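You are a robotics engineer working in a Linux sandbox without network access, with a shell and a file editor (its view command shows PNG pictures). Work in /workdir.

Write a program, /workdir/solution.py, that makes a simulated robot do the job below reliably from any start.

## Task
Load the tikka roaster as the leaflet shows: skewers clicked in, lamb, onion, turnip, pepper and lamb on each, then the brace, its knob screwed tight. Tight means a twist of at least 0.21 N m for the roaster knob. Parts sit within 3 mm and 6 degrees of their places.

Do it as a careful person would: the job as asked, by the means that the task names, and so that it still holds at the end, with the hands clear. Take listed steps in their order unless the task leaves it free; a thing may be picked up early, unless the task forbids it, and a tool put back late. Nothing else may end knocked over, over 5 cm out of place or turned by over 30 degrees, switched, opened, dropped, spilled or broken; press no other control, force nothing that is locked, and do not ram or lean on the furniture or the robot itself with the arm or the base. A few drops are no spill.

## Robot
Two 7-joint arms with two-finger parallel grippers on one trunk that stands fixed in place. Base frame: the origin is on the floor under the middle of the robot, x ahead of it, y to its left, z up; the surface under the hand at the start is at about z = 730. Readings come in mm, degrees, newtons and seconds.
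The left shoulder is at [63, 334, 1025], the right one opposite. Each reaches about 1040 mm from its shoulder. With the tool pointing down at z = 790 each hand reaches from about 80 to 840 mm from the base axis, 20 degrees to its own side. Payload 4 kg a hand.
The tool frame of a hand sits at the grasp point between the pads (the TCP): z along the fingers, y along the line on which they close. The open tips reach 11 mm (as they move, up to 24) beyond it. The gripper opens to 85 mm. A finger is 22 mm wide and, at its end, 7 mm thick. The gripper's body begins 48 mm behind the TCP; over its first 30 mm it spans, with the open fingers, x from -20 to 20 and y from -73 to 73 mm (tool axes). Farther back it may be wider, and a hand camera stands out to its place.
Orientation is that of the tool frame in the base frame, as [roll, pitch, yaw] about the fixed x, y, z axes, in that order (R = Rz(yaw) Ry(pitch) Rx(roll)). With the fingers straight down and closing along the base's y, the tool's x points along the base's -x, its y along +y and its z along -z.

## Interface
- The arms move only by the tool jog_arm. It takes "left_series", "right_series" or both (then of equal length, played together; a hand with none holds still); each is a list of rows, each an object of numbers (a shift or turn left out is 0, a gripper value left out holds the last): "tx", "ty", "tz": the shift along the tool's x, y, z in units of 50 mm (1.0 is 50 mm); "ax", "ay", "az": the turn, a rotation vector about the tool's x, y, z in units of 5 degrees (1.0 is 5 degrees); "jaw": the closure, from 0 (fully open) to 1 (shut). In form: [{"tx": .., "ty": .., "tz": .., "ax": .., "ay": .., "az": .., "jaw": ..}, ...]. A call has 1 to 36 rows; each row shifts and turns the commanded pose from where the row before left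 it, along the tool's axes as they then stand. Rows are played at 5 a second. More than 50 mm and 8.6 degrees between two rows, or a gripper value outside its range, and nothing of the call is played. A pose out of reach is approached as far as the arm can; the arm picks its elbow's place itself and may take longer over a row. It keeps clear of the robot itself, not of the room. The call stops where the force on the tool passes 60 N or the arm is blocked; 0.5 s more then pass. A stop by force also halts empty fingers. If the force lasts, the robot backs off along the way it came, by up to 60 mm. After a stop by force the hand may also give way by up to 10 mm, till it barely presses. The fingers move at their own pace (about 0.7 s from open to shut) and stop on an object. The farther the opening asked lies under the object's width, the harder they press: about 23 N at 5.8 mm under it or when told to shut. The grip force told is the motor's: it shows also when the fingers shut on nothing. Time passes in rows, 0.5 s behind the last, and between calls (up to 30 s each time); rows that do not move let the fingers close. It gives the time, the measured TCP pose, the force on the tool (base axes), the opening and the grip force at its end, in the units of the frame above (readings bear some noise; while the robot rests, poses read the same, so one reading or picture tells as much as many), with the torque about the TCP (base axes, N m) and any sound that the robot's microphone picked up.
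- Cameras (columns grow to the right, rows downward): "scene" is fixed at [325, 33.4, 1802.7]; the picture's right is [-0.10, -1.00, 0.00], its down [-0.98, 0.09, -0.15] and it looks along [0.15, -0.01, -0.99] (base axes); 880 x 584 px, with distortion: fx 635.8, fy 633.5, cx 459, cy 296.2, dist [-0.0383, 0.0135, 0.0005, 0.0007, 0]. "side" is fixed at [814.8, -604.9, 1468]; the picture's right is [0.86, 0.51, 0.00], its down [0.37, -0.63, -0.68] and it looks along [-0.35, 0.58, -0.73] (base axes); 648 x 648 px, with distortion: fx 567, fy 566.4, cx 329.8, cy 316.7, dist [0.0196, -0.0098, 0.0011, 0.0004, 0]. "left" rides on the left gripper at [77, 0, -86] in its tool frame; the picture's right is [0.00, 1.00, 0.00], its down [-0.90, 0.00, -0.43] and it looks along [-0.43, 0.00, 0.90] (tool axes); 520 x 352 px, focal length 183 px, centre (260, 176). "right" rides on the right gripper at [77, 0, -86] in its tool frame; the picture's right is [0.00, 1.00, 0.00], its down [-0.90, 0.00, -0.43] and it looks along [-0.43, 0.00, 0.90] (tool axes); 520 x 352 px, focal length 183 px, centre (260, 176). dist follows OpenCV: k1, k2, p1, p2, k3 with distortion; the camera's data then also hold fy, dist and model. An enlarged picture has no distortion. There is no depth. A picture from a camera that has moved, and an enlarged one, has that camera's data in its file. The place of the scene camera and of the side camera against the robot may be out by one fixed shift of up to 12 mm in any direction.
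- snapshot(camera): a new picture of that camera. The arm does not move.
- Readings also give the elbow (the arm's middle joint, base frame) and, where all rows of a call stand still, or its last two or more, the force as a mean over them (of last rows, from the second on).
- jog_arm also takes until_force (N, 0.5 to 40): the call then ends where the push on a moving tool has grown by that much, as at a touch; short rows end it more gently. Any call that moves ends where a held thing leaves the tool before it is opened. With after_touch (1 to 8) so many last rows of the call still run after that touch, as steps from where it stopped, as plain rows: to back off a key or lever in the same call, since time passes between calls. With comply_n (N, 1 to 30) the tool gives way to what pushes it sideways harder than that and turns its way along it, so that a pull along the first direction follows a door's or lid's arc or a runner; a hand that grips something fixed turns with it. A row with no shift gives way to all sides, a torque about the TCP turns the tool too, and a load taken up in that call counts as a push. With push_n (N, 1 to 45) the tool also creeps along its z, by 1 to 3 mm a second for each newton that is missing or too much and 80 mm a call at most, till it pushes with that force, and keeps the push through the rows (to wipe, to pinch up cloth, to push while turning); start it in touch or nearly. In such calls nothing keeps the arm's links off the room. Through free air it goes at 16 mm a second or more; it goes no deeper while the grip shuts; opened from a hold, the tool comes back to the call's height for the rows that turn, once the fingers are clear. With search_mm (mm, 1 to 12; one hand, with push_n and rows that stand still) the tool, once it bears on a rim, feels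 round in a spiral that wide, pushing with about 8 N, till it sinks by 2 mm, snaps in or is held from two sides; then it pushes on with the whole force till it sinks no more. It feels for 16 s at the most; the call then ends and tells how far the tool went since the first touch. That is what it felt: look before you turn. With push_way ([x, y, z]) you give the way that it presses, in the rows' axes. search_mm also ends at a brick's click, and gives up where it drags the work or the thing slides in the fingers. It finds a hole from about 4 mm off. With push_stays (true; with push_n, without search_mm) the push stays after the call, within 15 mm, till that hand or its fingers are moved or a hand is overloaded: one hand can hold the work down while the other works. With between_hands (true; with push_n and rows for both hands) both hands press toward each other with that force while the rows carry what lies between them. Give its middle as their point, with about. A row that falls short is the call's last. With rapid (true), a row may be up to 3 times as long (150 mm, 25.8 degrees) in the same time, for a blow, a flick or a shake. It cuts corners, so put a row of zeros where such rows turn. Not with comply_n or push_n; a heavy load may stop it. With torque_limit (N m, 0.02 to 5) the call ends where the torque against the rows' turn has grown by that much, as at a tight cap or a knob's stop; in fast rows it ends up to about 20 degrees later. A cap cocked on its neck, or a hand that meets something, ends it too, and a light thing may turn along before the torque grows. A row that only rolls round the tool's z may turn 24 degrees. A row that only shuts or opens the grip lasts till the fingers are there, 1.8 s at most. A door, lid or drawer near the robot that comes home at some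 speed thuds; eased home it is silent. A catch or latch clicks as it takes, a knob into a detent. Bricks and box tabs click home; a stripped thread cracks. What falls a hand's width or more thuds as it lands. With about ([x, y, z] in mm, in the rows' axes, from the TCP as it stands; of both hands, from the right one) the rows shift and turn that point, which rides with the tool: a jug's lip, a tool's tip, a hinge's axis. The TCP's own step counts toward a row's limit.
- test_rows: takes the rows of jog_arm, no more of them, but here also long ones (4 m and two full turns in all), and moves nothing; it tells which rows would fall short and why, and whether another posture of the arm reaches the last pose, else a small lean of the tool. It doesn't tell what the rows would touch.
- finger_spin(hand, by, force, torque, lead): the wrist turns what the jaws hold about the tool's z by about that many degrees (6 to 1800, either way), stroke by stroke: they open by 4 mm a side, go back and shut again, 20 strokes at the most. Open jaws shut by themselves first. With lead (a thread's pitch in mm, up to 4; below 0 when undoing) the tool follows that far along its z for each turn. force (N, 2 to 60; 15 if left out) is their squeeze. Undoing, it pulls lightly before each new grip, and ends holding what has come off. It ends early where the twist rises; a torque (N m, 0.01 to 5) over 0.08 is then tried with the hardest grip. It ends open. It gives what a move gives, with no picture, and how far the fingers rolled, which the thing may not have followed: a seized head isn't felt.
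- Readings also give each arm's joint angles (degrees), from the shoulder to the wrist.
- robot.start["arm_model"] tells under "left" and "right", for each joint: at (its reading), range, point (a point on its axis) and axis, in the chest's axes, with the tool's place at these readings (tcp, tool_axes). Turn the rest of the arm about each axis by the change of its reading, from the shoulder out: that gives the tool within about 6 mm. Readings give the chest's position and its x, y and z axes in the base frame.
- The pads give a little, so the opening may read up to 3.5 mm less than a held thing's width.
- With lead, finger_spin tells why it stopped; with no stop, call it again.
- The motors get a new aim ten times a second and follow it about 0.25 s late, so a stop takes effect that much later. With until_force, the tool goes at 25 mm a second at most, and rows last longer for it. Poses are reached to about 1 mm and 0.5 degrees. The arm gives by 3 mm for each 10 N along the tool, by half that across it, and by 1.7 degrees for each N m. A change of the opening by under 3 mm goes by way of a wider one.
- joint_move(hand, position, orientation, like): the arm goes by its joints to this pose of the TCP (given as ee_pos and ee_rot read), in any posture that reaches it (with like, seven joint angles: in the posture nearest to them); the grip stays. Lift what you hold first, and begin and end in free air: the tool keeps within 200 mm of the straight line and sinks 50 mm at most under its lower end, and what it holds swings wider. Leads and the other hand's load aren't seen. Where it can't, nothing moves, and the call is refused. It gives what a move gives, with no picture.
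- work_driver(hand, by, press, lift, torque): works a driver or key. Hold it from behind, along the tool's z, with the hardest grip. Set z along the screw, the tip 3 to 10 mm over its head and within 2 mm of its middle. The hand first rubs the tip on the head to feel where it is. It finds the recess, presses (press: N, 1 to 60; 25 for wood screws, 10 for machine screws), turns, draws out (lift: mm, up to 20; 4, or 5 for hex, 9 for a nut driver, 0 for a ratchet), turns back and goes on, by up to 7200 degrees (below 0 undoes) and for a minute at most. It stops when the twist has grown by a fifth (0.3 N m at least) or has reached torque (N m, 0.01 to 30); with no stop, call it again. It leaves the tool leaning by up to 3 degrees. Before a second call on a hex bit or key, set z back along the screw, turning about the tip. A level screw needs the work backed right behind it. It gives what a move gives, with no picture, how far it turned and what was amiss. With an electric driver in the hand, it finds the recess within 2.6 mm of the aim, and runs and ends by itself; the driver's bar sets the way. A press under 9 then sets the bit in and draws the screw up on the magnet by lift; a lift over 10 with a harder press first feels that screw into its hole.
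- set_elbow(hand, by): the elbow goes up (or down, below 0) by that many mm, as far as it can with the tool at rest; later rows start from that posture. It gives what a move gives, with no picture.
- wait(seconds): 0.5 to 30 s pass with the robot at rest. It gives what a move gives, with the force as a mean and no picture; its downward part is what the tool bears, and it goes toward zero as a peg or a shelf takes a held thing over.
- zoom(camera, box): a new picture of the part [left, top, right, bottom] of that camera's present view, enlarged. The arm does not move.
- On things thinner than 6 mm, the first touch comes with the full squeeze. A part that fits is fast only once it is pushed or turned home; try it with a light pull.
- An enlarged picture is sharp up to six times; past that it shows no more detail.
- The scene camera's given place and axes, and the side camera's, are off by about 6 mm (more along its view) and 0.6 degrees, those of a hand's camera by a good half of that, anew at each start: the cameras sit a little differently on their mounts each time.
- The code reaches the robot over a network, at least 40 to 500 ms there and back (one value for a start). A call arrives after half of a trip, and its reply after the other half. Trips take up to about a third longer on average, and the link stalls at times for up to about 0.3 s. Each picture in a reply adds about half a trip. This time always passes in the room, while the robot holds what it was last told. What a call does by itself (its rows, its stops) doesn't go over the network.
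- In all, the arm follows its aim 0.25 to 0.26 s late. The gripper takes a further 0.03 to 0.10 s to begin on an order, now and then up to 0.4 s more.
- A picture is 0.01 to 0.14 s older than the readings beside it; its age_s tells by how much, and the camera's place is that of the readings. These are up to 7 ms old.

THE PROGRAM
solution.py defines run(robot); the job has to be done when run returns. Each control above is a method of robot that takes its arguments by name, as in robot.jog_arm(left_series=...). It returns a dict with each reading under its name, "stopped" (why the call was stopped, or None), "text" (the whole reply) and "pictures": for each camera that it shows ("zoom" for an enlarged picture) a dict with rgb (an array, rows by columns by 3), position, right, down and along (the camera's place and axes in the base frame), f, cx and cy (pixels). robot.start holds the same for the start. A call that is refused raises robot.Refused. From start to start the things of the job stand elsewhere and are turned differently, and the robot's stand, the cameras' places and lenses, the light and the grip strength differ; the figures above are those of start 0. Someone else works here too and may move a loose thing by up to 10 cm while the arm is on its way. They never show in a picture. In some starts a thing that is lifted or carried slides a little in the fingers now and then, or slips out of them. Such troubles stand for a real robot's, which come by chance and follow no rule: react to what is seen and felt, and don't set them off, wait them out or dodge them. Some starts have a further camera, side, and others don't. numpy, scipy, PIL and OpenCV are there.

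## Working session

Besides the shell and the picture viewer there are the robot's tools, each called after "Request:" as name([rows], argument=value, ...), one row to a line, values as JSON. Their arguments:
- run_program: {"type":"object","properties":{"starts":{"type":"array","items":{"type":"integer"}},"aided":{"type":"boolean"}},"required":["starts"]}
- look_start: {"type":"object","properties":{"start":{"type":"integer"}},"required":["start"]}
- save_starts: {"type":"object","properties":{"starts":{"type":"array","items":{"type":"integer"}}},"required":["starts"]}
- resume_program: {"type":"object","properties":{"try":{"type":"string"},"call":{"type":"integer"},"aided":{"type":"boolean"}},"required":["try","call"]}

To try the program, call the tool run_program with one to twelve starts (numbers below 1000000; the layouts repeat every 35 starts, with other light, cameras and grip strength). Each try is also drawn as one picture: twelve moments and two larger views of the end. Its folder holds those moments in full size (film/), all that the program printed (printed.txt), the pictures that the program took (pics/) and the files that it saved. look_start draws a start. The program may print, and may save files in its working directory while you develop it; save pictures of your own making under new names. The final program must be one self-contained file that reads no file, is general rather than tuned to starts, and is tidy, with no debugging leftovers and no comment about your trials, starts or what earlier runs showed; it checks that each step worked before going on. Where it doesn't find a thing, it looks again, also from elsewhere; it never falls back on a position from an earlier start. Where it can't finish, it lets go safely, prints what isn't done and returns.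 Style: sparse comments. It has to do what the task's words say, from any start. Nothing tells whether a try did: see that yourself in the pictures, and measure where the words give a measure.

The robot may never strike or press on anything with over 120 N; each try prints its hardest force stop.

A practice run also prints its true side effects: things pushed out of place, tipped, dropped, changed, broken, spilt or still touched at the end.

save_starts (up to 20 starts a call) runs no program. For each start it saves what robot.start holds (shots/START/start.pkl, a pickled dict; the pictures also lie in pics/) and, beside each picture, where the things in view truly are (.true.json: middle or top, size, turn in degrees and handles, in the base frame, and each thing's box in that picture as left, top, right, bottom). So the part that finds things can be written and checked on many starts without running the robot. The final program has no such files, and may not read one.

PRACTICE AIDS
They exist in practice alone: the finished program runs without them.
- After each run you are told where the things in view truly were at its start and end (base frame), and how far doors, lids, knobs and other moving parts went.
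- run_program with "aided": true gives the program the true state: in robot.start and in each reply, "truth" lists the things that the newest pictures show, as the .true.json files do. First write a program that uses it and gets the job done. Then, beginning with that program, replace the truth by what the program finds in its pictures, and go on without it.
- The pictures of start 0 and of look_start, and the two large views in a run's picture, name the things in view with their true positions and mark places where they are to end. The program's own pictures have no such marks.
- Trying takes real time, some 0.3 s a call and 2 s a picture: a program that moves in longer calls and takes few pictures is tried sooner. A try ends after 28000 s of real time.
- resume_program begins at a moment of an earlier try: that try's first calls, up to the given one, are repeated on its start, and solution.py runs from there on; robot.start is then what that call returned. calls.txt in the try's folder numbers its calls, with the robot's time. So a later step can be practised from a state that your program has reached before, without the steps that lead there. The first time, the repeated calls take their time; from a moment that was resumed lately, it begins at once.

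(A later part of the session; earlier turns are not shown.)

```bash
cd /workdir; cat src/g_plan.py; cat src/f_arm.py
```

```text
SAFE, HOVER = TABLE + 185, TABLE + 220
FAR = 25.0


def gaps(poses, boxes, obstacles):
    """The least distance, up to FAR, between boxes set at each of the poses and the balls."""
    flat = poses.reshape(-1, 4, 4).astype(np.float32)
    least = np.full(len(flat), FAR)
    low, high = boxes[:, 0].min(0) - FAR - 12, boxes[:, 1].max(0) + FAR + 12
    for first in range(0, len(flat), 200):
        some = flat[first:first + 200]
        local = (obstacles[:, :3].astype(np.float32) - some[:, None, :3, 3]) @ some[:, :3, :3]
        i, j = np.nonzero(((local > low) & (local < high)).all(-1))
        beyond = np.abs(local[i, j, None] - boxes.mean(1)) - np.ptp(boxes, axis=1) / 2
        distance = norm(np.maximum(beyond, 0), axis=-1) + np.minimum(beyond.max(-1), 0)
        np.minimum.at(least, first + i, distance.min(1) - obstacles[j, 3])
    return least.reshape(poses.shape[:-2])


def crowding(gap):
    return (over(6, gap) / 3) ** 2 + over(FAR, gap) / 80


def extremities(opening, part=None, held=None):
    """Corners of the hand and of its load, in the tool frame."""
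    hand = box_corners(hand_boxes(opening)).reshape(-1, 3)
    if part is None:
        return hand
    load = apply(held, part.hulls.reshape(-1, 3))
    return np.concatenate([np.broadcast_to(hand, load.shape[:-2] + hand.shape), load], -2)


def raised(tools, corners, way=UP, level=HOVER):
    """The tool poses, moved along a way until all corners are above a level."""
    short = level - apply(tools, corners)[..., 2].min(-1)
    return shifted(tools, (over(short, 0) / way[..., 2])[..., None] * way)


def between(a, b, count):
    """Poses from a to b, which are turned alike."""
    return a + np.linspace(0, 1, count).reshape((-1,) + (1,) * a.ndim) * (b - a)


def viewpoint(target, R, ahead, height, aside=0.0):
    """Tool poses at a height from which the camera sees a target so many degrees ahead of straight down."""
    camera = R @ MOUNT[:3, 3]
    forward = unit(np.cross(UP, R[..., 1]))
    drop = (height + camera[..., 2] - target[..., 2])[..., None]
    eye = target + drop * (UP - np.tan(np.radians(ahead))[..., None] * forward) + aside * R[..., 1]
    return frame(eye - camera, R)


class Planner:
    """Rates ways to move; a cost under 1 is easy, over 10 is hardly possible."""

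    def __init__(self, scene, arms):
        self.scene, self.arms = scene, arms

    def other(self, arm):
        return self.arms[self.arms[0] is arm]

    def other_arm_gap(self, arm, wrist, tools):
        hand = np.linspace(tools[..., :3, 3], wrist, 3)
        return norm(hand[..., None, :] - self.other(arm).stance, axis=-1).min((0, -1))

    def posture_cost(self, arm, postures):
        elbow, wrist, tools = arm.kinematics.forward(postures)
        elbow_gap = self.scene.wall_gap(elbow)
        terms = [over(140, elbow_gap) / 40 + over(100, elbow_gap) / 8, over(90, self.scene.wall_gap(wrist)) / 15,
                 over(170, elbow[..., 1] * arm.side) / 80, over(220, wrist[..., 0]) / 50,
                 over(225, self.other_arm_gap(arm, wrist, tools)) / 12, postures[..., 5] < 0]
        return arm.kinematics.strain(postures) + sum(term ** 2 for term in terms)

    def ease(self, arm, path):
        """Postures at the first of a path's poses (its first axis), and their costs along all of it."""
        postures = arm.kinematics.postures(path)
        cost = self.posture_cost(arm, postures).max(0) + (over(np.ptp(postures, axis=0).max(-1), 70) / 30) ** 2
        return postures[0], cost + np.abs(postures[0] - arm.joints).max(-1) / 400

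    def clearance(self, tools, opening, obstacles):
        boxes = hand_boxes(opening)
        corners = apply(tools, box_corners(boxes).reshape(-1, 3))
        flat = np.minimum(self.scene.wall_gap(corners).min(-1) + 2, corners[..., 80:, 2].min(-1) - BOARD)
        return np.minimum(gaps(tools, boxes, obstacles), flat)

    def route_cost(self, arm, start, end):
        """The cost of going straight by the joints between postures."""
        on_way = np.linspace(*np.broadcast_arrays(start, end), 13)
        elbow, wrist, tools = arm.kinematics.forward(on_way)
        corners = apply(tools, extremities(arm.opening, arm.load, arm.load and arm.load.held))
        at = tools[..., :3, 3]
        terms = [over(SAFE, corners[..., 2].min(-1)) / 8, over(np.minimum(at[0], at[-1])[..., 2] - at[..., 2], 35) / 8,
                 over(norm(at - between(at[0], at[-1], 13), axis=-1), 130) / 30]
        for room in (self.scene.wall_gap(corners).min(-1), self.scene.wall_gap(elbow) - 80,
                     self.scene.wall_gap(wrist) - 55, self.other_arm_gap(arm, wrist, tools) - 190, at[..., 0] - 175,
                     gaps(tools, hand_boxes(arm.opening), self.scene.furniture()[::3])):
            terms.append(over(np.minimum(np.minimum(room[0], room[-1]), FAR), room) / 6)
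        return sum(term ** 2 for term in terms).max(0) + np.abs(end - start).max(-1) / 400

    def stations(self, arm):
        """Easy postures in the open to pass through, with their costs."""
        at = grid(np.array([490, 150 * arm.side, HOVER + 150]), (70, 70), 140)
        poses = frame(at[:, :, None, None], down(np.arange(0, 360, 45)[:, None], np.array([0, 25])))
        postures = arm.kinematics.postures(poses)[..., ::2, :].reshape(-1, 7)
        cost = self.posture_cost(arm, postures)
        fair = np.flatnonzero(cost < 2)
        fair = fair[::len(fair) // 120 + 1]
        return postures[fair], cost[fair] + 0.3

    def route(self, arm, path, roundabout=False):
        """Postures that lead to the start of a path, by way of one or two in the open if need be."""
        ends, end_cost = self.ease(arm, path)
        fair = np.argsort(end_cost)[:5]
        ends, end_cost = ends[fair], end_cost[fair]
        direct = end_cost + self.route_cost(arm, arm.joints, ends) + 100 * roundabout
        routes = [(direct.min(), [ends[direct.argmin()]])]
        if direct.min() > end_cost[0] + 1:
            stops, cost = self.stations(arm)
            there = cost + self.route_cost(arm, arm.joints, stops)
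            onward = cost[:, None] + end_cost + self.route_cost(arm, stops[:, None], ends)
            end, onward = ends[onward.argmin(1)], onward.min(1)
            i = (there + onward - cost).argmin()
            routes.append((there[i] + onward[i] - cost[i], [stops[i], end[i]]))
            first, last = np.argsort(there)[:10], np.argsort(onward)[:10]
            total = there[first, None] + self.route_cost(arm, stops[first, None], stops[last]) + onward[last]
            i, j = np.unravel_index(total.argmin(), total.shape)
            routes.append((total[i, j], [stops[first[i]], stops[last[j]], end[last[j]]]))
        return min(routes, key=lambda route: route[0])[1]

    def grips(self, part, handle, skew, extra):
        """Ways to take a part: the opening, the paths (hover, near, grip), the part in the hand, and the costs."""
        poses = part.pose @ frame(R=part.turns)
        R = poses[:, None, :3, :3] @ skew @ down(0, np.array(list(part.tilts), float))
        turn, tilt, floor = np.nonzero(((R[..., 2, 2] < -0.45) & (np.abs(R[..., 2, 1]) < 0.62))[..., None]
                                       & np.ones(len(part.floors), bool))
        if not len(turn):
            return
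        poses, R, floors = poses[turn], R[turn, tilt], np.array(part.floors)[floor] + part.clearance
        handle = apply(poses, handle[None])[:, 0]
        across = np.clip(-12 * R[:, 2, 0], -part.off_centre, part.off_centre)
        span = part.span(frame(R=skew.T))
        obstacles = self.scene.obstacles(part)
        for margin, cost in part.margins.items():
            opening = span + margin
            lowest = -11 * np.abs(R[:, 2, 0]) - across * R[:, 2, 0] - (opening / 2 + 6) * np.abs(R[:, 2, 1])
            depth = np.maximum(fingertip(span) + (floors - handle[:, 2] - lowest) / -R[:, 2, 2], 8)
            grip = frame(handle - across[:, None] * R[..., 0] - depth[:, None] * R[..., 2], R)
            held = inverse(grip) @ poses
            near = shifted(grip, 48 * unit(UP - R[:, 2, 1:2] * R[..., 1]))
            cost = cost + np.array(list(part.tilts.values()))[tilt] + extra
            cost += (over(depth, 21) / 2.5) ** 2 + (R[:, 2, 1] / 0.35) ** 2
            cost += crowding(self.clearance(between(near, grip, 4), opening, obstacles).min(0))
            cost += np.minimum((over(1, gaps(grip, hand_boxes(opening), part.bumps)) / 2.5) ** 2, 4)
            for missed in self.scene.missed(part):
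                cost += 3 * (R[..., 1] @ missed[:3, 1]) ** 4 * np.maximum(R[..., 2] @ missed[:3, 2], 0) ** 4
            fair = np.flatnonzero(cost < 20)
            for way in (np.broadcast_to(UP, (len(fair), 3)), -R[fair, :, 2]) if len(fair) else ():
                hover = raised(near[fair], extremities(opening, part, held[fair]), way)
                rising = between(hover, near[fair], 9)
                gap = np.minimum(self.clearance(rising, opening + 10, obstacles),
                                 gaps(rising @ held[fair], part.box[None], obstacles)).min(0)
                yield opening, np.array([hover, near[fair], grip[fair]]), held[fair], cost[fair] + crowding(gap) / 2

    def options(self, part, hold, keen):
        for opening, paths, held, cost in self.grips(part, *hold):
            for arm in self.arms:
                turn = norm(paths[0, :, :3, :3] - arm.tool[:3, :3], axis=(1, 2))
                total = cost + self.ease(arm, paths)[1].min(-1) + keen * (2 if arm.resting else np.minimum(2 * turn, 1))
                for i in np.flatnonzero(total < 25):
                    yield Plan(total[i], arm=arm, opening=opening, path=paths[:, i], held=held[i], handle=hold[0])

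    def picking(self, part, goal, keen=0.2):
        """The best arm and grip for a part; relay tells that it has to be put down on the way.
        keen is what it costs to turn a hand, or to call on one that rests."""
        best, known = Plan(np.inf), {}
        for hold in part.holds:
            if best.cost < hold[2] + 1:
                continue
            for plan in sorted(self.options(part, hold, keen), key=lambda plan: plan.cost):
                if plan.cost >= best.cost:
                    break
                way = plan.arm, *plan.held[:3, 2].round(2), *plan.handle
                if way not in known:
                    known[way] = self.placing(plan.arm, part, plan.held, goal).cost
                plan.relay = known[way] > 5
                plan.cost += min(known[way], 5)
                best = min(best, plan, key=lambda plan: plan.cost)
        return best

    def placing(self, arm, part, held, goal):
        """The best seat for a part held like this, the way there (look, over, above, low), and the height to let go."""
        seated = goal.base.pose @ goal.seats @ inverse(held)
        R, span = seated[:, :3, :3], part.span(held)
        corners = extremities(span, part, held)
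        tilt = np.degrees(np.arctan2(R[:, 2, 0], -R[:, 2, 2]))
        ahead = np.clip(np.clip(tilt - 12, -5, 32), tilt - 55, tilt + 10)
        look = raised(viewpoint(goal.base.at + RIM * UP, R, ahead, HOVER), corners)
        above = shifted(seated, (goal.rise + part.leeway) * UP)
        way = np.array([look, raised(above, corners, level=SAFE + 5), above, shifted(seated, goal.slack / 2 * UP)])
        cost = goal.costs + self.ease(arm, way)[1].min(-1) + (R[:, 2, 1] / 0.35) ** 2
        cost -= norm(seated[:, :2, 3] - arm.kinematics.shoulder[:2], axis=-1) / 1000 - 0.7
        fair = np.argsort(cost)[:24]
        obstacles = self.scene.obstacles(part)
        cost = cost[fair] + crowding(self.clearance(between(way[0, fair], way[1, fair], 3), span, obstacles).min(0) - 8)
        heights = np.linspace(goal.rise + 12, 0, int(goal.rise / 8) + 3)
        lowered = shifted(seated[fair, None], heights[:, None] * UP)
        gap = np.minimum.accumulate(self.clearance(lowered, span + 9, obstacles), 1)
        total = cost[:, None] + crowding(gap) + (heights / 90) ** 2 + 100 * (heights > goal.slack)
        i, j = np.unravel_index(total.argmin(), total.shape)
        path = np.array([*way[:3, fair[i]], lowered[i, j]])
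        return Plan(total[i, j], seat=goal.seats[fair[i]], height=heights[j], path=path)

    def view_cost(self, arm, poses):
        room = self.clearance(poses, arm.opening, self.scene.furniture())
        return self.ease(arm, poses[None])[1].min(-1) + crowding(room - 15)

    def best_view(self, arm, poses, cost=0.0):
        return poses[(cost + self.view_cost(arm, poses)).argmin()]

    def watching(self, arm, holder):
        """Where a hand's camera sees the other hand's load from beside, about along the line on which it is gripped."""
        R = down(np.arange(0, 360, 15)[:, None, None], np.array([-45, -30, -15, 0, 30, 45, 60])[:, None])
        sight = R @ MOUNT[:3, :3] @ unit(np.array([[x, y, 1] for x in (-0.7, 0, 0.7) for y in (-0.4, -0.1)]))[..., None]
        poses = frame(holder.load.middle - 320 * sight[..., 0] - R @ MOUNT[:3, 3], R).reshape(-1, 4, 4)
        lowest = apply(poses, extremities(arm.opening))[..., 2].min(-1)
        cost = 3 * (1 - np.abs(sight.reshape(-1, 3) @ holder.tool[:3, 1])) + (over(SAFE + 10, lowest) / 5) ** 2
        cost += self.view_cost(arm, poses)
        return Plan(cost.min(), path=poses[cost.argmin()][None])


class Plan:
    def __init__(self, cost, **details):
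        self.cost = cost
        self.__dict__.update(details)


AXES = ("tx", "ty", "tz", "ax", "ay", "az")
OPEN = 85.2


def turn_between(a, b):
    return Rotation.from_matrix(a[:3, :3].T @ b[:3, :3]).as_rotvec(degrees=True)


class Arm:
    def __init__(self, robot, readings, name):
        self.robot, self.readings, self.name = robot, readings, name
        self.side = 1 if name == "left" else -1
        self.kinematics = Kinematics(self.side, readings["chest position"])
        self.camera = Camera()
        self.rest = frame([350, 320 if name == "left" else -380, TABLE + 280], down(0, 0))
        self.load, self.way_out, self.heard = None, [], ""

    def call(self, control, **arguments):
        reply = getattr(self.robot, control)(**arguments)
        self.readings.update(reply)
        self.heard += " ".join(line for line in reply["text"].splitlines() if line.startswith("heard"))
        return reply

    def reading(self, name):
        return np.array(self.readings[f"{self.name}_{name}"], float)

    @property
    def tool(self):
        return frame(self.reading("ee_pos"), Rotation.from_euler("xyz", self.reading("ee_rot"), degrees=True).as_matrix())

    @property
    def joints(self):
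        return self.reading("joint angles")

    @property
    def opening(self):
        return float(self.reading("grip_width"))

    @property
    def squeeze(self):
        return float(self.reading("finger_force"))

    @property
    def holding(self):
        return self.squeeze > 1.8 and self.opening > 2

    @property
    def resting(self):
        return norm(self.tool - self.rest) < 15

    @property
    def stance(self):
        """Points of hand and forearm while the other arm moves: at rest, unless this one holds something."""
        if not self.load:
            return apply(self.rest, np.array([[0, 0, 0], [0, 0, -150], [0, 0, -310], [-150, 0, -370]]))
        elbow, wrist, tool = self.kinematics.forward(self.joints)
        return np.vstack([np.linspace(tool[:3, 3], wrist, 3), (wrist + elbow) / 2])

    def play(self, rows, **options):
        """Plays rows; returns whether they ran to their end."""
        for first in range(0, len(rows), 36):
            stopped = self.call("jog_arm", **{self.name + "_series": rows[first:first + 36]}, **options)["stopped"]
            self.check_load()
            if stopped:
                return False
        return True

    def check_load(self):
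        if self.load:
            self.load.pose = self.tool @ self.load.held
            if not self.holding:
                raise Setback(f"the {self.load.kind} left the fingers")

    def jog(self, *legs, opening=None, **options):
        """Moves in straight lines; each leg is a pose and the millimetres to a row. What could roll off goes slowly."""
        rows, at, most = [], self.tool, 20 if self.load and self.load.firm else 45
        for target, step in legs:
            shift, turn = (target[:3, 3] - at[:3, 3]) @ at[:3, :3], turn_between(at, target)
            count = int(max(norm(shift) / min(step, most), norm(turn) / 7)) + 1
            for i in range(count):
                along = shift @ rotation(turn * i / count)
                rows.append(dict(zip(AXES, (np.r_[along / 50, turn / 5] / count).tolist())))
            at = target
        if opening is not None:
            rows[0]["jaw"] = 1 - opening / OPEN
        return self.play(rows + [{}], **options)

    def distance_to(self, target):
        return norm((self.tool - target)[:3, 3])

    def move(self, *legs, opening=None):
        target = legs[-1][0]
        arrived = self.jog(*legs, opening=opening)
        if arrived and self.distance_to(target) > 6:
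            arrived = self.jog((target, 12))
        if not arrived or self.distance_to(target) > 12:
            raise Setback(f"the {self.name} hand didn't get where it was sent")

    def align(self, target):
        for _ in range(3):
            if self.distance_to(target) > 0.6 or norm(turn_between(self.tool, target)) > 0.6:
                self.move((target, 8))

    def swing(self, target, posture):
        angles = Rotation.from_matrix(target[:3, :3]).as_euler("xyz", degrees=True)
        reply = self.call("joint_move", hand=self.name, position=target[:3, 3].tolist(),
                          orientation=angles.tolist(), like=posture.tolist())
        self.check_load()
        if reply["stopped"] or self.distance_to(target) > 12:
            raise Setback(f"the {self.name} arm was stopped on its way")
        self.play([{}])

    def glide(self, postures):
        """Follows the way that the joints would take through these postures, at a jog's pace."""
        way = [np.linspace(a, b, int(np.abs(b - a).max() / 10) + 2)[1:] for a, b in zip([self.joints, *postures], postures)]
        self.jog(*[(tool, 45) for tool in self.kinematics.forward(np.vstack(way))[2]])

    def set_opening(self, *widths):
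        self.play([{"jaw": 1 - float(np.clip(width / OPEN, 0, 1))} for width in widths] + [{}])

    def grasp(self, part):
        """Shuts on a part; food is squeezed only as hard as it bears."""
        held = inverse(self.tool) @ part.pose
        span = part.span(held)
        least = min(span, part.width)
        if part.firm:
            self.set_opening(0)
        else:
            asked = span - part.pinch
            self.set_opening(span + 3, asked)
            for _ in range(4):
                if 8 < self.squeeze < 21 or asked < least - 7:
                    break
                asked += -3.1 if self.squeeze < 2.5 else (self.squeeze - 14) / 5.5
                self.set_opening(asked)
        if self.squeeze < 5 or not least - 4 < self.opening < span + 5:
            raise Setback(f"the fingers missed the {part.kind}")
        held[1, 3] -= apply(held, part.handle[None])[0, 1]
        self.load, part.gripped, part.held = part, held, held

    def release(self, margin):
        opening, self.load = max(self.opening, self.load.width, 11) + margin, None
        self.set_opening(opening)

    def look(self, point=None, radius=None, box=None):
        """A picture of the hand's camera: all of it, a box, or what lies within a radius of a point."""
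        if point is not None:
            q = apply(inverse(self.tool @ self.camera.mount), point[None])[0]
            half = np.clip(radius * FOCAL * norm(q) / q[2] ** 2, 29.5, PICTURE[1] / 2) * PICTURE / PICTURE[1]
            middle = np.clip(q[:2] / q[2] * FOCAL + PICTURE / 2, half, PICTURE - half)
            box = np.r_[middle - half, middle + half].round().astype(int).tolist()
        if box is None:
            picture = self.call("snapshot", camera=self.name)["pictures"][self.name]
        else:
            picture = self.call("zoom", camera=self.name, box=box)["pictures"]["zoom"]
        return Shot(picture, self.camera, self.tool, self.opening)

    def look_past_load(self, *where):
        shot = self.look(*where)
        if self.load:
            shot.hide(apply(self.load.pose, self.load.hulls))
        return shot
```

```bash
cd /workdir; cat src/d_parts.py
```

```text
def distinct(parts):
    """The surest of the parts that were seen in each place."""
    kept = []
    for part in sorted(parts, key=lambda part: part.doubt):
        kept += [part] * (not any(part.beside(other) for other in kept))
    return kept


BLIND, OWN, BESIDE = "not at all", "with its hand's camera", "with both cameras"


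class Part:
    """Something to be fitted. Its z points up once it is in place.
    A hold is a handle, a turn of the hand and a cost; tilts and margins (of the opening) map to costs.
    In the fingers it may slide across z, sink along it or pivot. For each try at fitting it, views tells how
    that is looked at and nudges by how much the aim is shifted."""

    turns, handle, focus = ALL_ROUND, np.zeros(3), np.zeros(3)
    firm, thin, clearance, off_centre, leeway, vagueness = True, False, 1.5, 0, 12, 0
    slides, sinks, pivots, play, clear, views = [0], [0], [0], 1.5, 0.45, [OWN, BLIND, BESIDE]

    def __init__(self, pose, doubt=0.0):
        self.pose, self.doubt = pose, doubt
        self.floors, self.bumps = [TABLE], np.zeros((0, 4))
        self.gripped = self.held = self.origin = self.lay = None

    @property
    def holds(self):
        return [(self.handle, np.eye(3), 0)]

    @property
    def middle(self):
        return apply(self.pose, self.focus[None])[0]

    @property
    def at(self):
        return self.pose[:3, 3]

    @property
    def hulls(self):
        return box_corners(self.box[None])

    def beside(self, other):
        return norm((self.middle - other.middle)[:2]) < 24

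    def fit(self, shots, spread, reaches):
        """Moves the pose onto the pictures' edges; returns the share of the outline that lies on them."""
        def model(x, shot):
            pose = nudged(self.pose, x, self.handle)
            return placed(pose, self.outline(seen_from(pose, shot)))

        x, quality = fit_outline(shots, model, np.zeros(6), spread, reaches)
        self.pose = nudged(self.pose, x, self.handle)
        return quality

    def shows(self, shot):
        """Whether the picture shows the part at its pose."""
        return type(self)(self.pose).fit([shot], [1, 1, 1, 0.5, 0.5, 0.5], [2, 1.5]) > 0.35

    def best_of(self, shots, poses, slack):
        poses = poses.reshape(-1, 4, 4)
        scores = sum(edge_score([shot], self.outline(seen_from(self.pose, shot)), poses, slack) for shot in shots)
        self.pose = poses[scores.argmax()]

    def span(self, held):
        """The width between the fingers."""
        return self.width

    def shaken(self, tool, pivots, slides, sinks):
        """The poses of a held part that has moved so between the fingers."""
        closing = self.gripped[1, :3]
        pivoted = frame(self.handle, rotation(np.outer(pivots, closing))) @ frame(-self.handle)
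        return tool @ self.gripped @ pivoted @ frame(np.outer(slides, np.cross(closing, UP)) - np.outer(sinks, UP))

    def follow(self, tool, shots):
        """Finds how a part sits in the hand; only a clear picture counts, and only a slide by more than its play."""
        self.pose = start = tool @ self.gripped
        self.best_of(shots, self.shaken(tool, *np.meshgrid(self.pivots, self.slides, self.sinks)), 0.6)
        if self.fit(shots, self.looseness, [2, 1.5, 1.2]) > self.clear:
            self.held = inverse(tool) @ self.pose if norm((self.pose - start)[:3, 3]) > self.play else self.gripped
        self.pose = tool @ self.held


class Skewer(Part):
    kind, width, radius, handle = "skewer", 4.8, 90, 98 * UP
    tilts, margins = {4: 0.15, 12: 0, 20: 0.1, 30: 0.6, 65: 1.5}, {15: 0}
    views, leeway, nudges = [BLIND, BESIDE], 42, [0, 0, 0, 2, -2, 4, -4]
    box = np.array([[-10, -10, -26], [10, 10, ROD]])
    hulls = box_corners(np.array([[[-11, -11, -15], [11, 11, 1]], [[-3, -3, 0], [3, 3, ROD]]]))
    body = np.vstack([column(0 * UP, (ROD - 2.5) * UP, 2.5), balls(-7 * UP, 11)])

    @staticmethod
    def rod(foot, top, eye):
        return np.vstack([flanks(foot, top - 13 * UP, [2.5], 14, eye),
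                          flanks(top - 11 * UP, top - 2 * UP, [2.3, 1.0], 3, eye)])

    def outline(self, eye):
        return np.vstack([circle(-1 * UP, 10, 36), self.rod(8 * UP, ROD * UP, eye)])

    def side_outline(self, eye):
        return np.vstack([self.rod(8 * UP, ROD * UP, eye), turned([[10, -13.4, 0], [3, -28.4, -13.4]], eye)])

    def follow(self, tool, shots):
        """The fingers hide a skewer from their own camera, so only the last picture, from beside, is used."""
        def rate(x, slack):
            return edge_score(shots[-1:], model, self.shaken(tool, *x.T), slack)

        model = self.side_outline(seen_from(tool @ self.held, shots[-1]))
        moves = np.array(list(product(np.arange(-20, 20, 0.7), range(-12, 13, 3), range(-24, 25, 2))))
        best = moves[rate(moves, 1.2).argmax()]
        best += climb(lambda x: rate(best + x, 0.5), [1, 2, 1.5])
        if rate(best, 0.5) > 0.5:
            self.held = inverse(tool) @ self.shaken(tool, *best)[0]
        self.pose = tool @ self.held

    @classmethod
    def search(cls, scene, shots, centre, reach):
        stand, score = find_stand(shots, centre, reach)
        if score < 0.5:
            return []
        scene.stand = stand
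        holes = stand @ frame(np.outer([-50, 0, 50], [0, 1, 0]) + 13.7 * UP)
        wood = [np.nan_to_num(colour_share("wood", shots, grid(hole[:3, 3], 5, 1)), nan=1).mean() for hole in holes]
        return [cls(hole) for hole, share in zip(holes, wood) if share < 0.5]

    def locate(self, scene, shots):
        self.pose = frame(self.at)
        self.best_of(shots, shifted(self.pose, grid(np.zeros(3), 7, 1)), 1.5)
        self.best_of(shots, frame(self.at, rotation(grid(np.zeros(3), 5, 0.4).reshape(-1, 3))), 1.0)
        quality = self.fit(shots, [3, 3, 0.3, 1.5, 1.5, 0.01], [3, 2, 1.5, 1])
        self.origin = None if scene.roaster.holds(self.at) else self.pose
        return quality > 0.35 and self.shows(shots[-1])


def brace_plan():
    end, hole = SOCKETS[0], [1, 1, 1, -1, -1, -1, 1]
    arm = np.vstack([line([45, 6, 0], [17, 6, 0], 10), line([17, -6, 0], [45, -6, 0], 10), circle(end, 4, 10) * hole,
                     np.delete(circle(end, 11, 24), range(10, 15), 0), circle(np.zeros(3), 16, 36)[3:10]])
    return np.vstack([circle(np.zeros(3), 4.5, 12) * hole] + [placed(frame(R=R @ spin(2, 180)), arm) for R in THIRDS])


class Brace(Part):
    kind, width, radius, handle, thin = "brace", 11.8, 75, np.array([-31.0, 0, -2]), True
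    turns, tilts, margins = THIRDS, {0: 0.15, 12: 0, 24: 0.3, 40: 1}, {14: 0}
    slides, pivots, play, looseness = np.arange(-7, 8), np.arange(-16, 17, 2), 0.3, [2, 0.7, 1, 1, 3, 2]
    nudges = [0, 0, 0, 1.2, -1.2, 0, 2.5, -2.5]
    plan, box = brace_plan(), np.array([[-67, -67, -4], [67, 67, 0]])
    hulls = apply(frame(R=THIRDS)[:, None], box_corners(np.array([[[-68, -12, -4], [14, 12, 0]]])))[:, 0]
    body = np.vstack([column(-4 * UP, -1.1 * end - 4 * UP, 6) for end in SOCKETS])

    def outline(self, eye):
        return silhouette(self.plan, 4, eye)

    @classmethod
    def search(cls, scene, shots, centre, reach):
        points = grid(centre + 22.4 * UP, reach, 2)
        puck = spread_over(colour_share("wood", shots, points), disc(15))
        pose, score = match_flat(shots, cls.plan, points, np.arange(0, 120, 4), np.minimum(2 * puck, 0.5) - 0.5)[0]
        return [cls(pose)] if score > 0.4 and scene.puck is None else []

    def locate(self, scene, shots):
        turned = self.pose @ frame(R=spin(2, np.arange(-6, 7, 3)))
        self.best_of(shots, shifted(turned[:, None, None], grid(np.zeros(3), 6, 1.5)), 1.5)
        quality = self.fit(shots, [4, 4, 2, 0.3, 0.3, 3], [3, 2, 1.5, 1])
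        self.floors = [self.at[2] - 4 - self.clearance]
        return quality > 0.35 and self.shows(shots[-1])


class FallenSkewer(Skewer):
    """Its profile tells, along the axis, the half width that should show there and how much that counts."""

    thin, vagueness, focus, radius, views = True, 7, 55 * UP, 100, [BESIDE]
    turns, tilts = spin(2, np.arange(0, 360, 10)), {-60: 2, -45: 1.5, 30: 0.6, 45: 0.3, 55: 0, 65: 0, 78: 0.5, 90: 1}
    holds = [(height * UP, np.eye(3), cost) for height, cost in ((45, 0), (30, 0.3), (70, 0.2), (95, 0.5), (115, 1))]
    profile = np.array([(z, 2.5, 1) for z in range(8, 122, 8)] + [(z, 1.5, np.sign(ROD - z)) for z in range(124, 146, 4)]
                       + [(z, 10, 1.5) for z in (-2, -5, -8, -11)] + [(z, 3, np.sign(z + 30)) for z in (-22, -36)])
    outline = Skewer.side_outline

    @classmethod
    def likeness(cls, shots, poses):
        (z, half, weight), along = cls.profile.T, poses[..., None, :3, 2]
        values = np.array([ridge(shot, apply(poses, np.outer(z, UP)), along, half) for shot in shots])
        score = np.nansum(values, 0) / np.maximum(np.isfinite(values).sum(0), 1.3) @ weight / over(weight, 0).sum()
        height = poses[..., 2, 3] - TABLE
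        return score * ((height > 5) & (height < 70) & (height + ROD * poses[..., 2, 2] > -8))

    @classmethod
    def search(cls, scene, shots, centre, reach):
        ends = bars_in_space(shots)
        ends = ends[(np.abs(ends.mean(1) - centre)[:, :2] < reach).all(1)]
        along = unit(ends[:, 1:] - ends[:, :1])
        seen = [ridge(shot, np.linspace(ends[:, 0], ends[:, 1], 5, axis=1), along, 2.5) for shot in shots]
        ends = ends[np.argsort(-np.nan_to_num(np.nanmean(seen, (0, 2))))[:80]]
        ends = np.r_[ends, ends[:, ::-1]]
        poses = aimed(ends.mean(1), ends[:, 1] - ends[:, 0])[:, None] @ frame(np.outer(np.arange(-130, 0, 4), UP))
        scores = cls.likeness(shots, poses)
        poses = poses[np.arange(len(poses)), scores.argmax(1)]
        found = [cls(aimed(at[:3], at[3:])) for at, _ in
                 peaks(scores.max(1), np.c_[poses[:, :3, 3], poses[:, :3, 2]], 0.25, 15)[:8]]
        found = distinct(part for part in found if part.settle(showing(shots, part.middle, 2)))
        return [Skewer(part.pose, part.doubt) if lean(part.pose) < 7 else part
                for part in found if part.doubt < found[0].doubt + 0.35]

    def settle(self, shots, most_doubt=0.9):
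        """Moves the pose onto the bar and then onto its edges; returns whether rod and collar show well enough."""
        def poses(x):
            return nudged(self.pose, x, self.focus)

        def rate(x, slack, part=slice(None)):
            return np.mean([edge_score([shot], self.outline(seen_from(self.pose, shot))[part], poses(x), slack)
                            for shot in shots], 0)

        if len(shots) < 2:
            return False
        self.pose = poses(climb(lambda x: self.likeness(shots, poses(x)), [3, 3, 4, 3, 3, 0]))
        for slack in (1.0, 0.45):
            self.pose = poses(climb(lambda x: rate(x, slack), slack * np.array([2, 2, 4, 2, 2, 0])))
        rod, collar = (rate(np.zeros(6), 0.45, part) for part in (slice(34), slice(34, None)))
        self.doubt = 2.3 - rod - collar - self.likeness(shots, self.pose) / 2
        return self.doubt < most_doubt

    def locate(self, scene, shots):
        for shot in shots:
            scene.mask(shot)
        found = [part for part in self.search(scene, shots, self.middle, 100) if part.beside(self)]
        if self.settle(shots, 1.15):
            found.append(self)
        if found:
            self.pose = min(found, key=lambda part: part.doubt).pose
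        return bool(found)


class FallenBrace(Brace):
    vagueness, play, clear, pivots = 7, 0.5, 0.5, np.arange(-16, 16, 0.5)
    tilts, rises = {-20: 1, **Brace.tilts}, np.array(list(product(range(-16, 33, 4), repeat=3)))

    @classmethod
    def match(cls, shot, shots, points, turns):
        """Matches the outline flat in one picture, then sets each arm at the height on which all pictures agree."""
        steel = np.vstack(-np.linspace(0.2, 0.8, 7)[:, None, None] * SOCKETS)
        for pose, score in match_flat([shot], cls.plan, points, turns)[:2]:
            views = [view for view in shots if np.isfinite(view.colours(apply(pose, cls.plan[:, :3]))).mean() > 0.5]
            if score > 0.3 and len(views) > 1:
                part = cls(pose)
                ends = shot.on_level(shot.project(apply(pose, SOCKETS)), pose[2, 3] + cls.rises[..., None])
                part.best_of(views, rigid(SOCKETS, ends), 1.5)
                part.doubt = 1.5 * (1 - part.fit(views, [3] * 6, [3, 2, 1.5]))
                part.doubt += np.nanmean(colour_share("board", views, apply(part.pose, steel)))
                if part.doubt < 0.9 and part.at[2] > TABLE - 8:
                    yield part

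    @classmethod
    def search(cls, scene, shots, centre, reach):
        found = []
        for shot, level in product(shots, (12, STUD)):
            points = grid(centre + level * UP, reach, 2)
            rows, columns = np.nonzero(np.isfinite(views_of([shot], points, 1.3)[0, ..., 0]))
            if len(rows) > 3000:
                found += cls.match(shot, shots, points[min(rows):max(rows), min(columns):max(columns)], range(0, 120, 4))
        return distinct(found)

    def locate(self, scene, shots):
        turns = bearing(self.pose[:3, 0]) + np.arange(-14, 15, 1)
        found = [part for part in self.match(shots[-1], shots, grid(self.at, 100, 1.25), turns) if part.beside(self)]
        fits = [(part.fit(shots, [3] * 6, [3, 2, 1.5, 1]), part.pose) for part in [self, *found]]
        quality, self.pose = max(fits, key=lambda fit: fit[0])
        return quality > 0.35 and self.shows(shots[-1])


class Knob(Part):
    """A fluted head on a hub; on a flat floor it stands on either end or on its rim."""

    kind, width, radius, handle, off_centre, vagueness = "knob", 31.4, 35, 3 * UP, 4.5, 2
    tilts = {0: 0, 12: 0, 25: 0.2, 40: 0.5, 52: 0.9, 65: 1.5, -52: 2.5, -125: 2, -135: 2, 145: 2.5, 90: 4, 180: 5}
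    margins, nudges = {18: 0, 9: 0.5}, [0, 0, 0, 1.5, -1.5]
    slides, pivots, looseness = np.arange(-7, 7, 0.5), np.arange(-16, 17, 4), [2, 0.5, 2, 0.1, 3, 0.01]
    shape, box, body = [[15.2, -2, 10], [8.7, -10, -2]], np.array([[-16, -16, -10], [16, 16, 10]]), balls(0 * UP, 17)
    hulls = np.vstack([circle(z * UP, radius + 0.6, 24)[:, :3] for radius, *ends in shape for z in ends])[None]
    lies = np.array([spin(2, heading) @ spin(1, tilt) for tilt in range(0, 181, 18)
                     for heading in np.arange(0, 360, (10 if tilt == 90 else 18) / max(np.sin(np.radians(tilt)), 0.05))])

    def outline(self, eye):
        bore = circle(-10 * UP, 4.3, 12, -1) * (1 if eye[2] < -0.4 * norm(eye) else np.nan)
        return np.vstack([turned(self.shape, eye), bore])

    @classmethod
    def search(cls, scene, shots, centre, reach):
        """Dark spots on the counter; failing those, spots in the dish with edges that run all ways."""
        points = grid(centre + 14 * UP, reach, 2)
        light = np.nanmean(views_of(shots, points, 1.3), (0, -1))
        light = np.where(np.isfinite(light), mean_over(light, disc(4), 0.1), np.nan)
        ring = [np.roll(light, at, (0, 1)) for at in circle(np.zeros(3), 14, 8)[:, :2].round().astype(int)]
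        contrast = np.sort(np.nan_to_num(ring - light), 0)[3]
        dark = np.minimum(contrast, 1) * spread_over(colour_share("black", shots, points, 1.3), disc(7))
        dark[norm(points - scene.roaster.at, axis=-1) < 108] = 0

        dish, texture = grid(scene.roaster.at + 18 * UP, 100, 1), []
        for shot in shots:
            edges = np.where(coloured("black", views_of([shot], dish, 1)[0]), flat_edges(shot, dish), np.nan)
            strength, *direction = (spread_over(part, disc(14)) for part in (np.abs(edges), edges.real, edges.imag))
            texture.append(np.where(np.isfinite(edges), strength - np.hypot(*direction), np.nan))
        texture = np.nansum(texture, 0) / np.maximum(np.isfinite(texture).sum(0), 2)
        texture[norm(dish - scene.roaster.at, axis=-1) > 86] = 0

        knobs = []
        for at, score in peaks(dark, points, 0.4, 40)[:3] + peaks(texture, dish, 0.3, 30)[:3]:
            knob, views = cls(frame(at)), showing(shots, at)
            if knob.locate(scene, views) and knob.doubt < (0.45 if len(views) < 2 else 0.6):
                knobs.append(knob)
            elif score > 0.8:
                knobs.append(cls(frame(at), 0.5))
            if knobs and score > 0.8:
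                break
        return knobs

    def likeness(self, shots, poses, slack):
        """Rates poses that are turned alike by the silhouette and, where that faces the eye, by the dark bore."""
        scores = []
        for shot in shots:
            eye = seen_from(poses[len(poses) // 2], shot)
            light = shot.colours(apply(poses, np.vstack([-10 * UP, circle(-10 * UP, 6.6, 8)[:, :3]]))).mean(-1)
            bore = np.nan_to_num(np.tanh((np.sort(light[:, 1:])[:, 1] - light[:, 0]) / 0.2) - 0.3)
            rim = edge_score([shot], turned(self.shape, eye), poses, slack)
            scores.append(rim + 0.3 * (eye[2] < -0.4 * norm(eye)) * bore)
        return np.mean(scores, 0)

    def locate(self, scene, shots):
        if not shots:
            return False
        in_dish = scene.roaster.holds(self.at)
        board = np.nanmean(colour_share("board", shots, circle(np.r_[self.at[:2], BOARD], 26, 36)[:, :3]))
        self.floors = [TABLE + DISH] if in_dish else [TABLE] * int(not board > 0.7) + [BOARD] * int(board > 0.3)
        spots = (grid(self.at * [1, 1, 0], 10, 2)[..., None, :] + np.outer(self.floors, UP)).reshape(-1, 3)
        found, may_lean = [], in_dish or scene.missed(self)
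        for R in self.lies:
            if may_lean or lean(R).round() % 90 == 0:
                poses = frame(spots - (self.hulls @ R[2]).min() * UP, R)
                poses = shifted(poses[self.likeness(shots, poses, 1.2).argmax()], grid(0 * UP, 1.5, 0.75).reshape(-1, 3))
                scores = self.likeness(shots, poses, 0.5) + 0.04 * (lean(R) < 1)
                found.append((scores.max(), poses[scores.argmax()]))
        score, self.pose = max(found, key=lambda pair: pair[0])
        quality = self.fit(shots, [2, 2, 1] + [8 if may_lean else 0.01] * 2 + [0.01], [2, 1.5])
        self.doubt = 1 - min(score, quality)
        return score > 0.55 and quality > 0.4 and self.shows(shots[-1])

    def shows(self, shot):
        return np.nanmean(colour_share("black", [shot], grid(self.at, 7, 1))) > 0.7


class Piece(Part):
    """Food: a box with round corners and edges, pierced along z."""

    firm, radius, off_centre, margins = False, 45, 6, {16: 0, 8: 0.5}
    turns = np.array([spin(0, flip) @ spin(2, turn) for flip in (0, 180) for turn in range(0, 360, 90)])
    tilts = {-30: 1.8, -15: 1.2, 0: 0.3, 12: 0.1, 22: 0, 30: 0, 40: 0.2, 50: 0.5, 60: 0.8, 70: 1.1, 90: 1.5}
    holds = [(np.zeros(3), spin(2, skew), (skew != 0) * (1.5 + abs(skew) / 60)) for skew in (0, -15, 15, -30, 30, 45)]
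    holds.append((np.zeros(3), spin(0, 90), 1))
    slides, looseness = np.arange(-9, 9, 0.5), [1, 1, 0.5, 2, 2, 3]
    views, nudges = [OWN, BLIND, OWN], [0, 0, 2.5, -2.5]

    def __init__(self, pose, doubt=0.0):
        super().__init__(pose, doubt)
        half = np.array([self.width + 2, self.width + 2, self.height]) / 2
        self.box = np.array([-half, half])
        self.body = balls(grid(np.zeros(3), half[0] - half[2], half[0] - half[2]), half[2])

    @classmethod
    def search(cls, scene, shots, centre, reach):
        points = grid(centre + 14 * UP, reach, 2)
        share = colour_share(cls.kind, shots, points, 1.3)
        found = []
        for at, score in peaks(mean_over(share, disc(8)) - mean_over(share, disc(17, 13)), points, 0.3, 30):
            piece = cls(frame(at))
            miss = piece.measure(showing(shots, at))
            piece.pose[:3, 3], piece.doubt = at, 1 - score + miss / 4
            if piece.doubt < 1.4:
                piece.settle(scene, shots)
                found.append(piece)
        return found

    def own(self, view, away):
        return coloured(self.kind, view)

    def signs(self, shot):
        """The planes from the eye that graze the piece, as normals, and the ray to its hole if one shows."""
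        scale, uv = shot.scale(self.at), shot.project(self.at)
        cells = grid(np.zeros(3), 40, 0.5)[..., :2]
        view = sample(shot.log, uv + cells * scale)
        away = norm(cells, axis=-1)
        mask = (spread_over(self.own(view, away) & (away < 34), disc(5)) > 0.45).astype(np.uint8)
        labels = cv2.connectedComponents(mask)[1]
        votes = np.bincount(labels[(away < 15) & (mask > 0)], minlength=2)
        if votes.max() < 400:
            return np.zeros((0, 3)), None
        hull = cv2.convexHull(np.argwhere(np.isin(labels, np.flatnonzero(votes > 150)))[:, ::-1].astype(np.int32))
        corners = hull[:, 0, ::-1]
        outward = spin(2, np.arange(0, 360, 12))[:, :2, 0]
        extreme = corners[(corners @ outward.T).argmax(0)]
        at = uv + (cells[tuple(extreme.T)] + 0.25 * outward) * scale
        clear = np.isfinite(sample(shot.log, at + 2.5 * scale * outward)[:, 0])
        normals = unit(np.cross(shot.rays(at + outward[:, ::-1] * [-1, 1]), shot.rays(at)))

        inside = cv2.fillConvexPoly(np.zeros(mask.shape, np.uint8), hull, 1)
        light = np.where(inside, view[..., 1 if self.kind == "pepper" else 0], np.nan)
        dark = mean_over(light, disc(15, 10), 0.1) - spread_over(light, disc(6))
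        dark[spread_over(inside, disc(13)) < 0.93] = 0
        peak = np.unravel_index(dark.argmax(), dark.shape)
        return normals[clear], shot.rays(uv + cells[peak] * scale) if dark[peak] > 0.25 else None

    def extent(self, directions):
        """How far the piece reaches in these directions of its own frame."""
        half_width, half_height, corners = self.shape
        across = half_width * norm(directions[..., :2], corners, axis=-1)
        return (across ** 1.25 + np.abs(half_height * directions[..., 2]) ** 1.25) ** 0.8

    def span(self, held):
        return self.width + 2 * (self.extent(held[..., 1, :3]) - self.shape[0])

    def outline(self, eye):
        toward = unit(eye)
        around = rotation(np.outer(np.linspace(0, 360, 49), toward)) @ unit(np.cross(toward, [0.3, 1, 0]))
        normals = unit(around + np.outer(self.extent(around), toward) / norm(eye))[:, None]
        rim = (self.extent(normals + 0.02 * np.eye(3)) - self.extent(normals - 0.02 * np.eye(3))) / 0.04
        length = np.r_[0, np.cumsum(norm(np.cross(np.diff(rim, axis=0), toward), axis=1))]
        rim = np.transpose([np.interp(np.linspace(0, length[-1], 49), length, values) for values in rim.T])
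        edge = outline((rim[1:] + rim[:-1]) / 2, unit(np.diff(rim, axis=0)))
        return np.vstack([edge, circle((self.height / 2 - 2.5) * UP, 3.6, 12)])

    def measure(self, shots):
        """Fits the pose to the outlines and the hole; returns how far the outlines miss it, in mm."""
        signs = [(shot.eye, *self.signs(shot)) for shot in shots]
        signs = [sign for sign in signs if len(sign[1]) >= 12]
        if not signs:
            return np.inf
        normals = np.vstack([planes for _, planes, _ in signs])
        offsets = np.concatenate([planes @ eye for eye, planes, _ in signs])

        def misses(R, centre):
            found = [centre @ normals.T + self.extent(normals @ R) - offsets]
            for eye, _, hole in signs:
                facing = (R[..., 2] * unit(eye - centre)).sum(-1, keepdims=True)
                if hole is None:
                    found += [6 * over(np.abs(facing), 0.5)] * 2
                else:
                    mouth = np.sign(facing) * np.clip((np.sqrt(over(1, facing ** 2)) - 0.08) / 0.22, 0, 1)
                    found += [np.cross(hole, centre + mouth * (self.height / 2 - 2) * R[..., 2] - eye)] * 2
            return np.concatenate(found, -1)

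        turns = np.concatenate([spin(2, heading) @ spin(1, tilt) @ spin(2, np.arange(0, 90, 10) - heading)
                                for tilt in range(0, 91, 15) for heading in range(0, 360, 15)])
        weak, usual = np.diag([0.01, 0.01, 0.3]), np.r_[self.at[:2], TABLE + 14]
        centres = (offsets - self.extent(normals @ turns)) @ normals + usual @ weak
        centres = centres @ inverse(normals.T @ normals + weak)
        best = np.log1p(misses(turns, centres) ** 2).sum(-1).argmin()
        fit = least_squares(lambda x: np.r_[misses(rotation(x[3:]) @ turns[best], x[:3]), (x[:3] - usual) / [40, 40, 14]],
                            np.r_[centres[best], 0, 0, 0], loss="cauchy", f_scale=0.8, x_scale=[1, 1, 1, 4, 4, 4])
        R = rotation(fit.x[3:]) @ turns[best]
        self.pose = frame(fit.x[:3], R if R[2, 2] > 0 else R @ spin(0, 180))
        return np.percentile(np.abs(fit.fun[:len(normals)]), 75)

    def settle(self, scene, shots):
        """Sets the piece square on what it lies on, unless it leans on something."""
        foot = np.r_[self.at[:2], BOARD - 4]
        ring = np.vstack([circle(foot, radius, 48)[:, :3] for radius in (29, 34)])
        other = max(1 - np.nanmean(colour_share(self.kind, shots, ring)), 0.1)
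        bare, board = (np.nanmean(colour_share(name, shots, ring)) / other for name in ("bare", "board"))
        even = max(bare, board) > 0.95
        nearest = np.abs(self.pose[2, :3]).argmax()
        upward = self.pose[:3, nearest] * np.sign(self.pose[2, nearest])
        askew = np.degrees(np.arccos(min(upward[2], 1)))
        level = self.at[2] - (self.height if nearest == 2 else self.width + 1) / 2
        floor = BOARD if (board > bare if even else level > BOARD - 4 and board > 0.15) else TABLE
        self.floors = [TABLE, BOARD]
        if scene.roaster.holds(self.at):
            floor, even, self.floors = TABLE + DISH, False, [TABLE + DISH]
        if even or askew < 17 and abs(level - floor) < 4.5 or askew < 25 and floor == BOARD and level > BOARD - 0.5:
            R = rotation(askew * unit(np.cross(upward, UP))) @ self.pose[:3, :3]
            self.pose = frame(self.at + (floor - level) * UP, R)
            self.floors = [other for other in self.floors if other >= floor]

    def shows(self, shot):
        ring = np.vstack([circle((self.height / 2 - 1) * UP, radius, 24)[:, :3] for radius in (13, 15)])
        return np.nanmean(colour_share(self.kind, [shot], apply(self.pose, ring))) > 0.45

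    def locate(self, scene, shots):
        seen = self.at
        for shot in shots:
            scene.mask(shot)
        if len(self.signs(shots[-1])[0]) < 12 or self.measure(shots) > 1.5 or norm(self.at - seen) > 30:
            return False
        self.settle(scene, shots)
        if not scene.roaster.holds(self.at):
            self.bumps = surroundings(shots, self)
        return True


class Lamb(Piece):
    kind, width, height, shape, pinch = "lamb", 33.0, 26.0, (16.8, 13.4, 1.49), 4.5

    def own(self, view, away):
        """Its sheen can have the red board's colour, which counts only where no board is near."""
        if coloured("board", view)[away > 28].mean() > 0.02:
            return coloured("lamb", view)
        return view[..., 0] - view[..., 1] > 0.32


class Onion(Piece):
    kind, width, height, shape, pinch = "onion", 34.0, 16.0, (17.4, 8.3, 1.27), 2.9


class Turnip(Piece):
    kind, width, height, shape, pinch = "turnip", 30.3, 21.0, (15.6, 10.8, 1.22), 3.0


class Pepper(Piece):
    kind, width, height, shape, pinch = "pepper", 35.0, 15.0, (17.7, 7.8, 1.33), 3.8


FOODS = [Lamb, Onion, Turnip, Pepper]
LAYERS = [*FOODS, Lamb]
FALLEN = {Skewer: FallenSkewer, Brace: FallenBrace}


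def surroundings(shots, piece):
    """Balls for the boards and for whatever else stands round a piece, from their colours."""
    points = grid(np.r_[piece.at[:2], BOARD - 3], 90, 2)
    bare, board = (colour_share(name, shots, points) for name in ("bare", "board"))
    food = spread_over(sum(colour_share(kind.kind, shots, points) for kind in FOODS) > 0.6, disc(5)) > 0.6
    free = (spread_over(food, disc(4)) > 0.02) | np.isnan(bare)
    core = (spread_over((board > 0) | free, disc(7)) > 0.93) & (spread_over(board > 0, disc(7)) > 0.3)
    flat = spread_over(core, disc(8)) > 0.01
    other = spread_over((bare == 0) & ~flat & ~free, disc(1.5)) > 0.85
    near = (norm(points - piece.at, axis=-1) < 75) & (np.indices(flat.shape) % 2 == 0).all(0)
    return np.vstack([balls(points[near & flat & (board > 0.6)], 3)]
                     + [balls(points[near & other] + height * UP, 3) for height in (3, 15, 27)])
```

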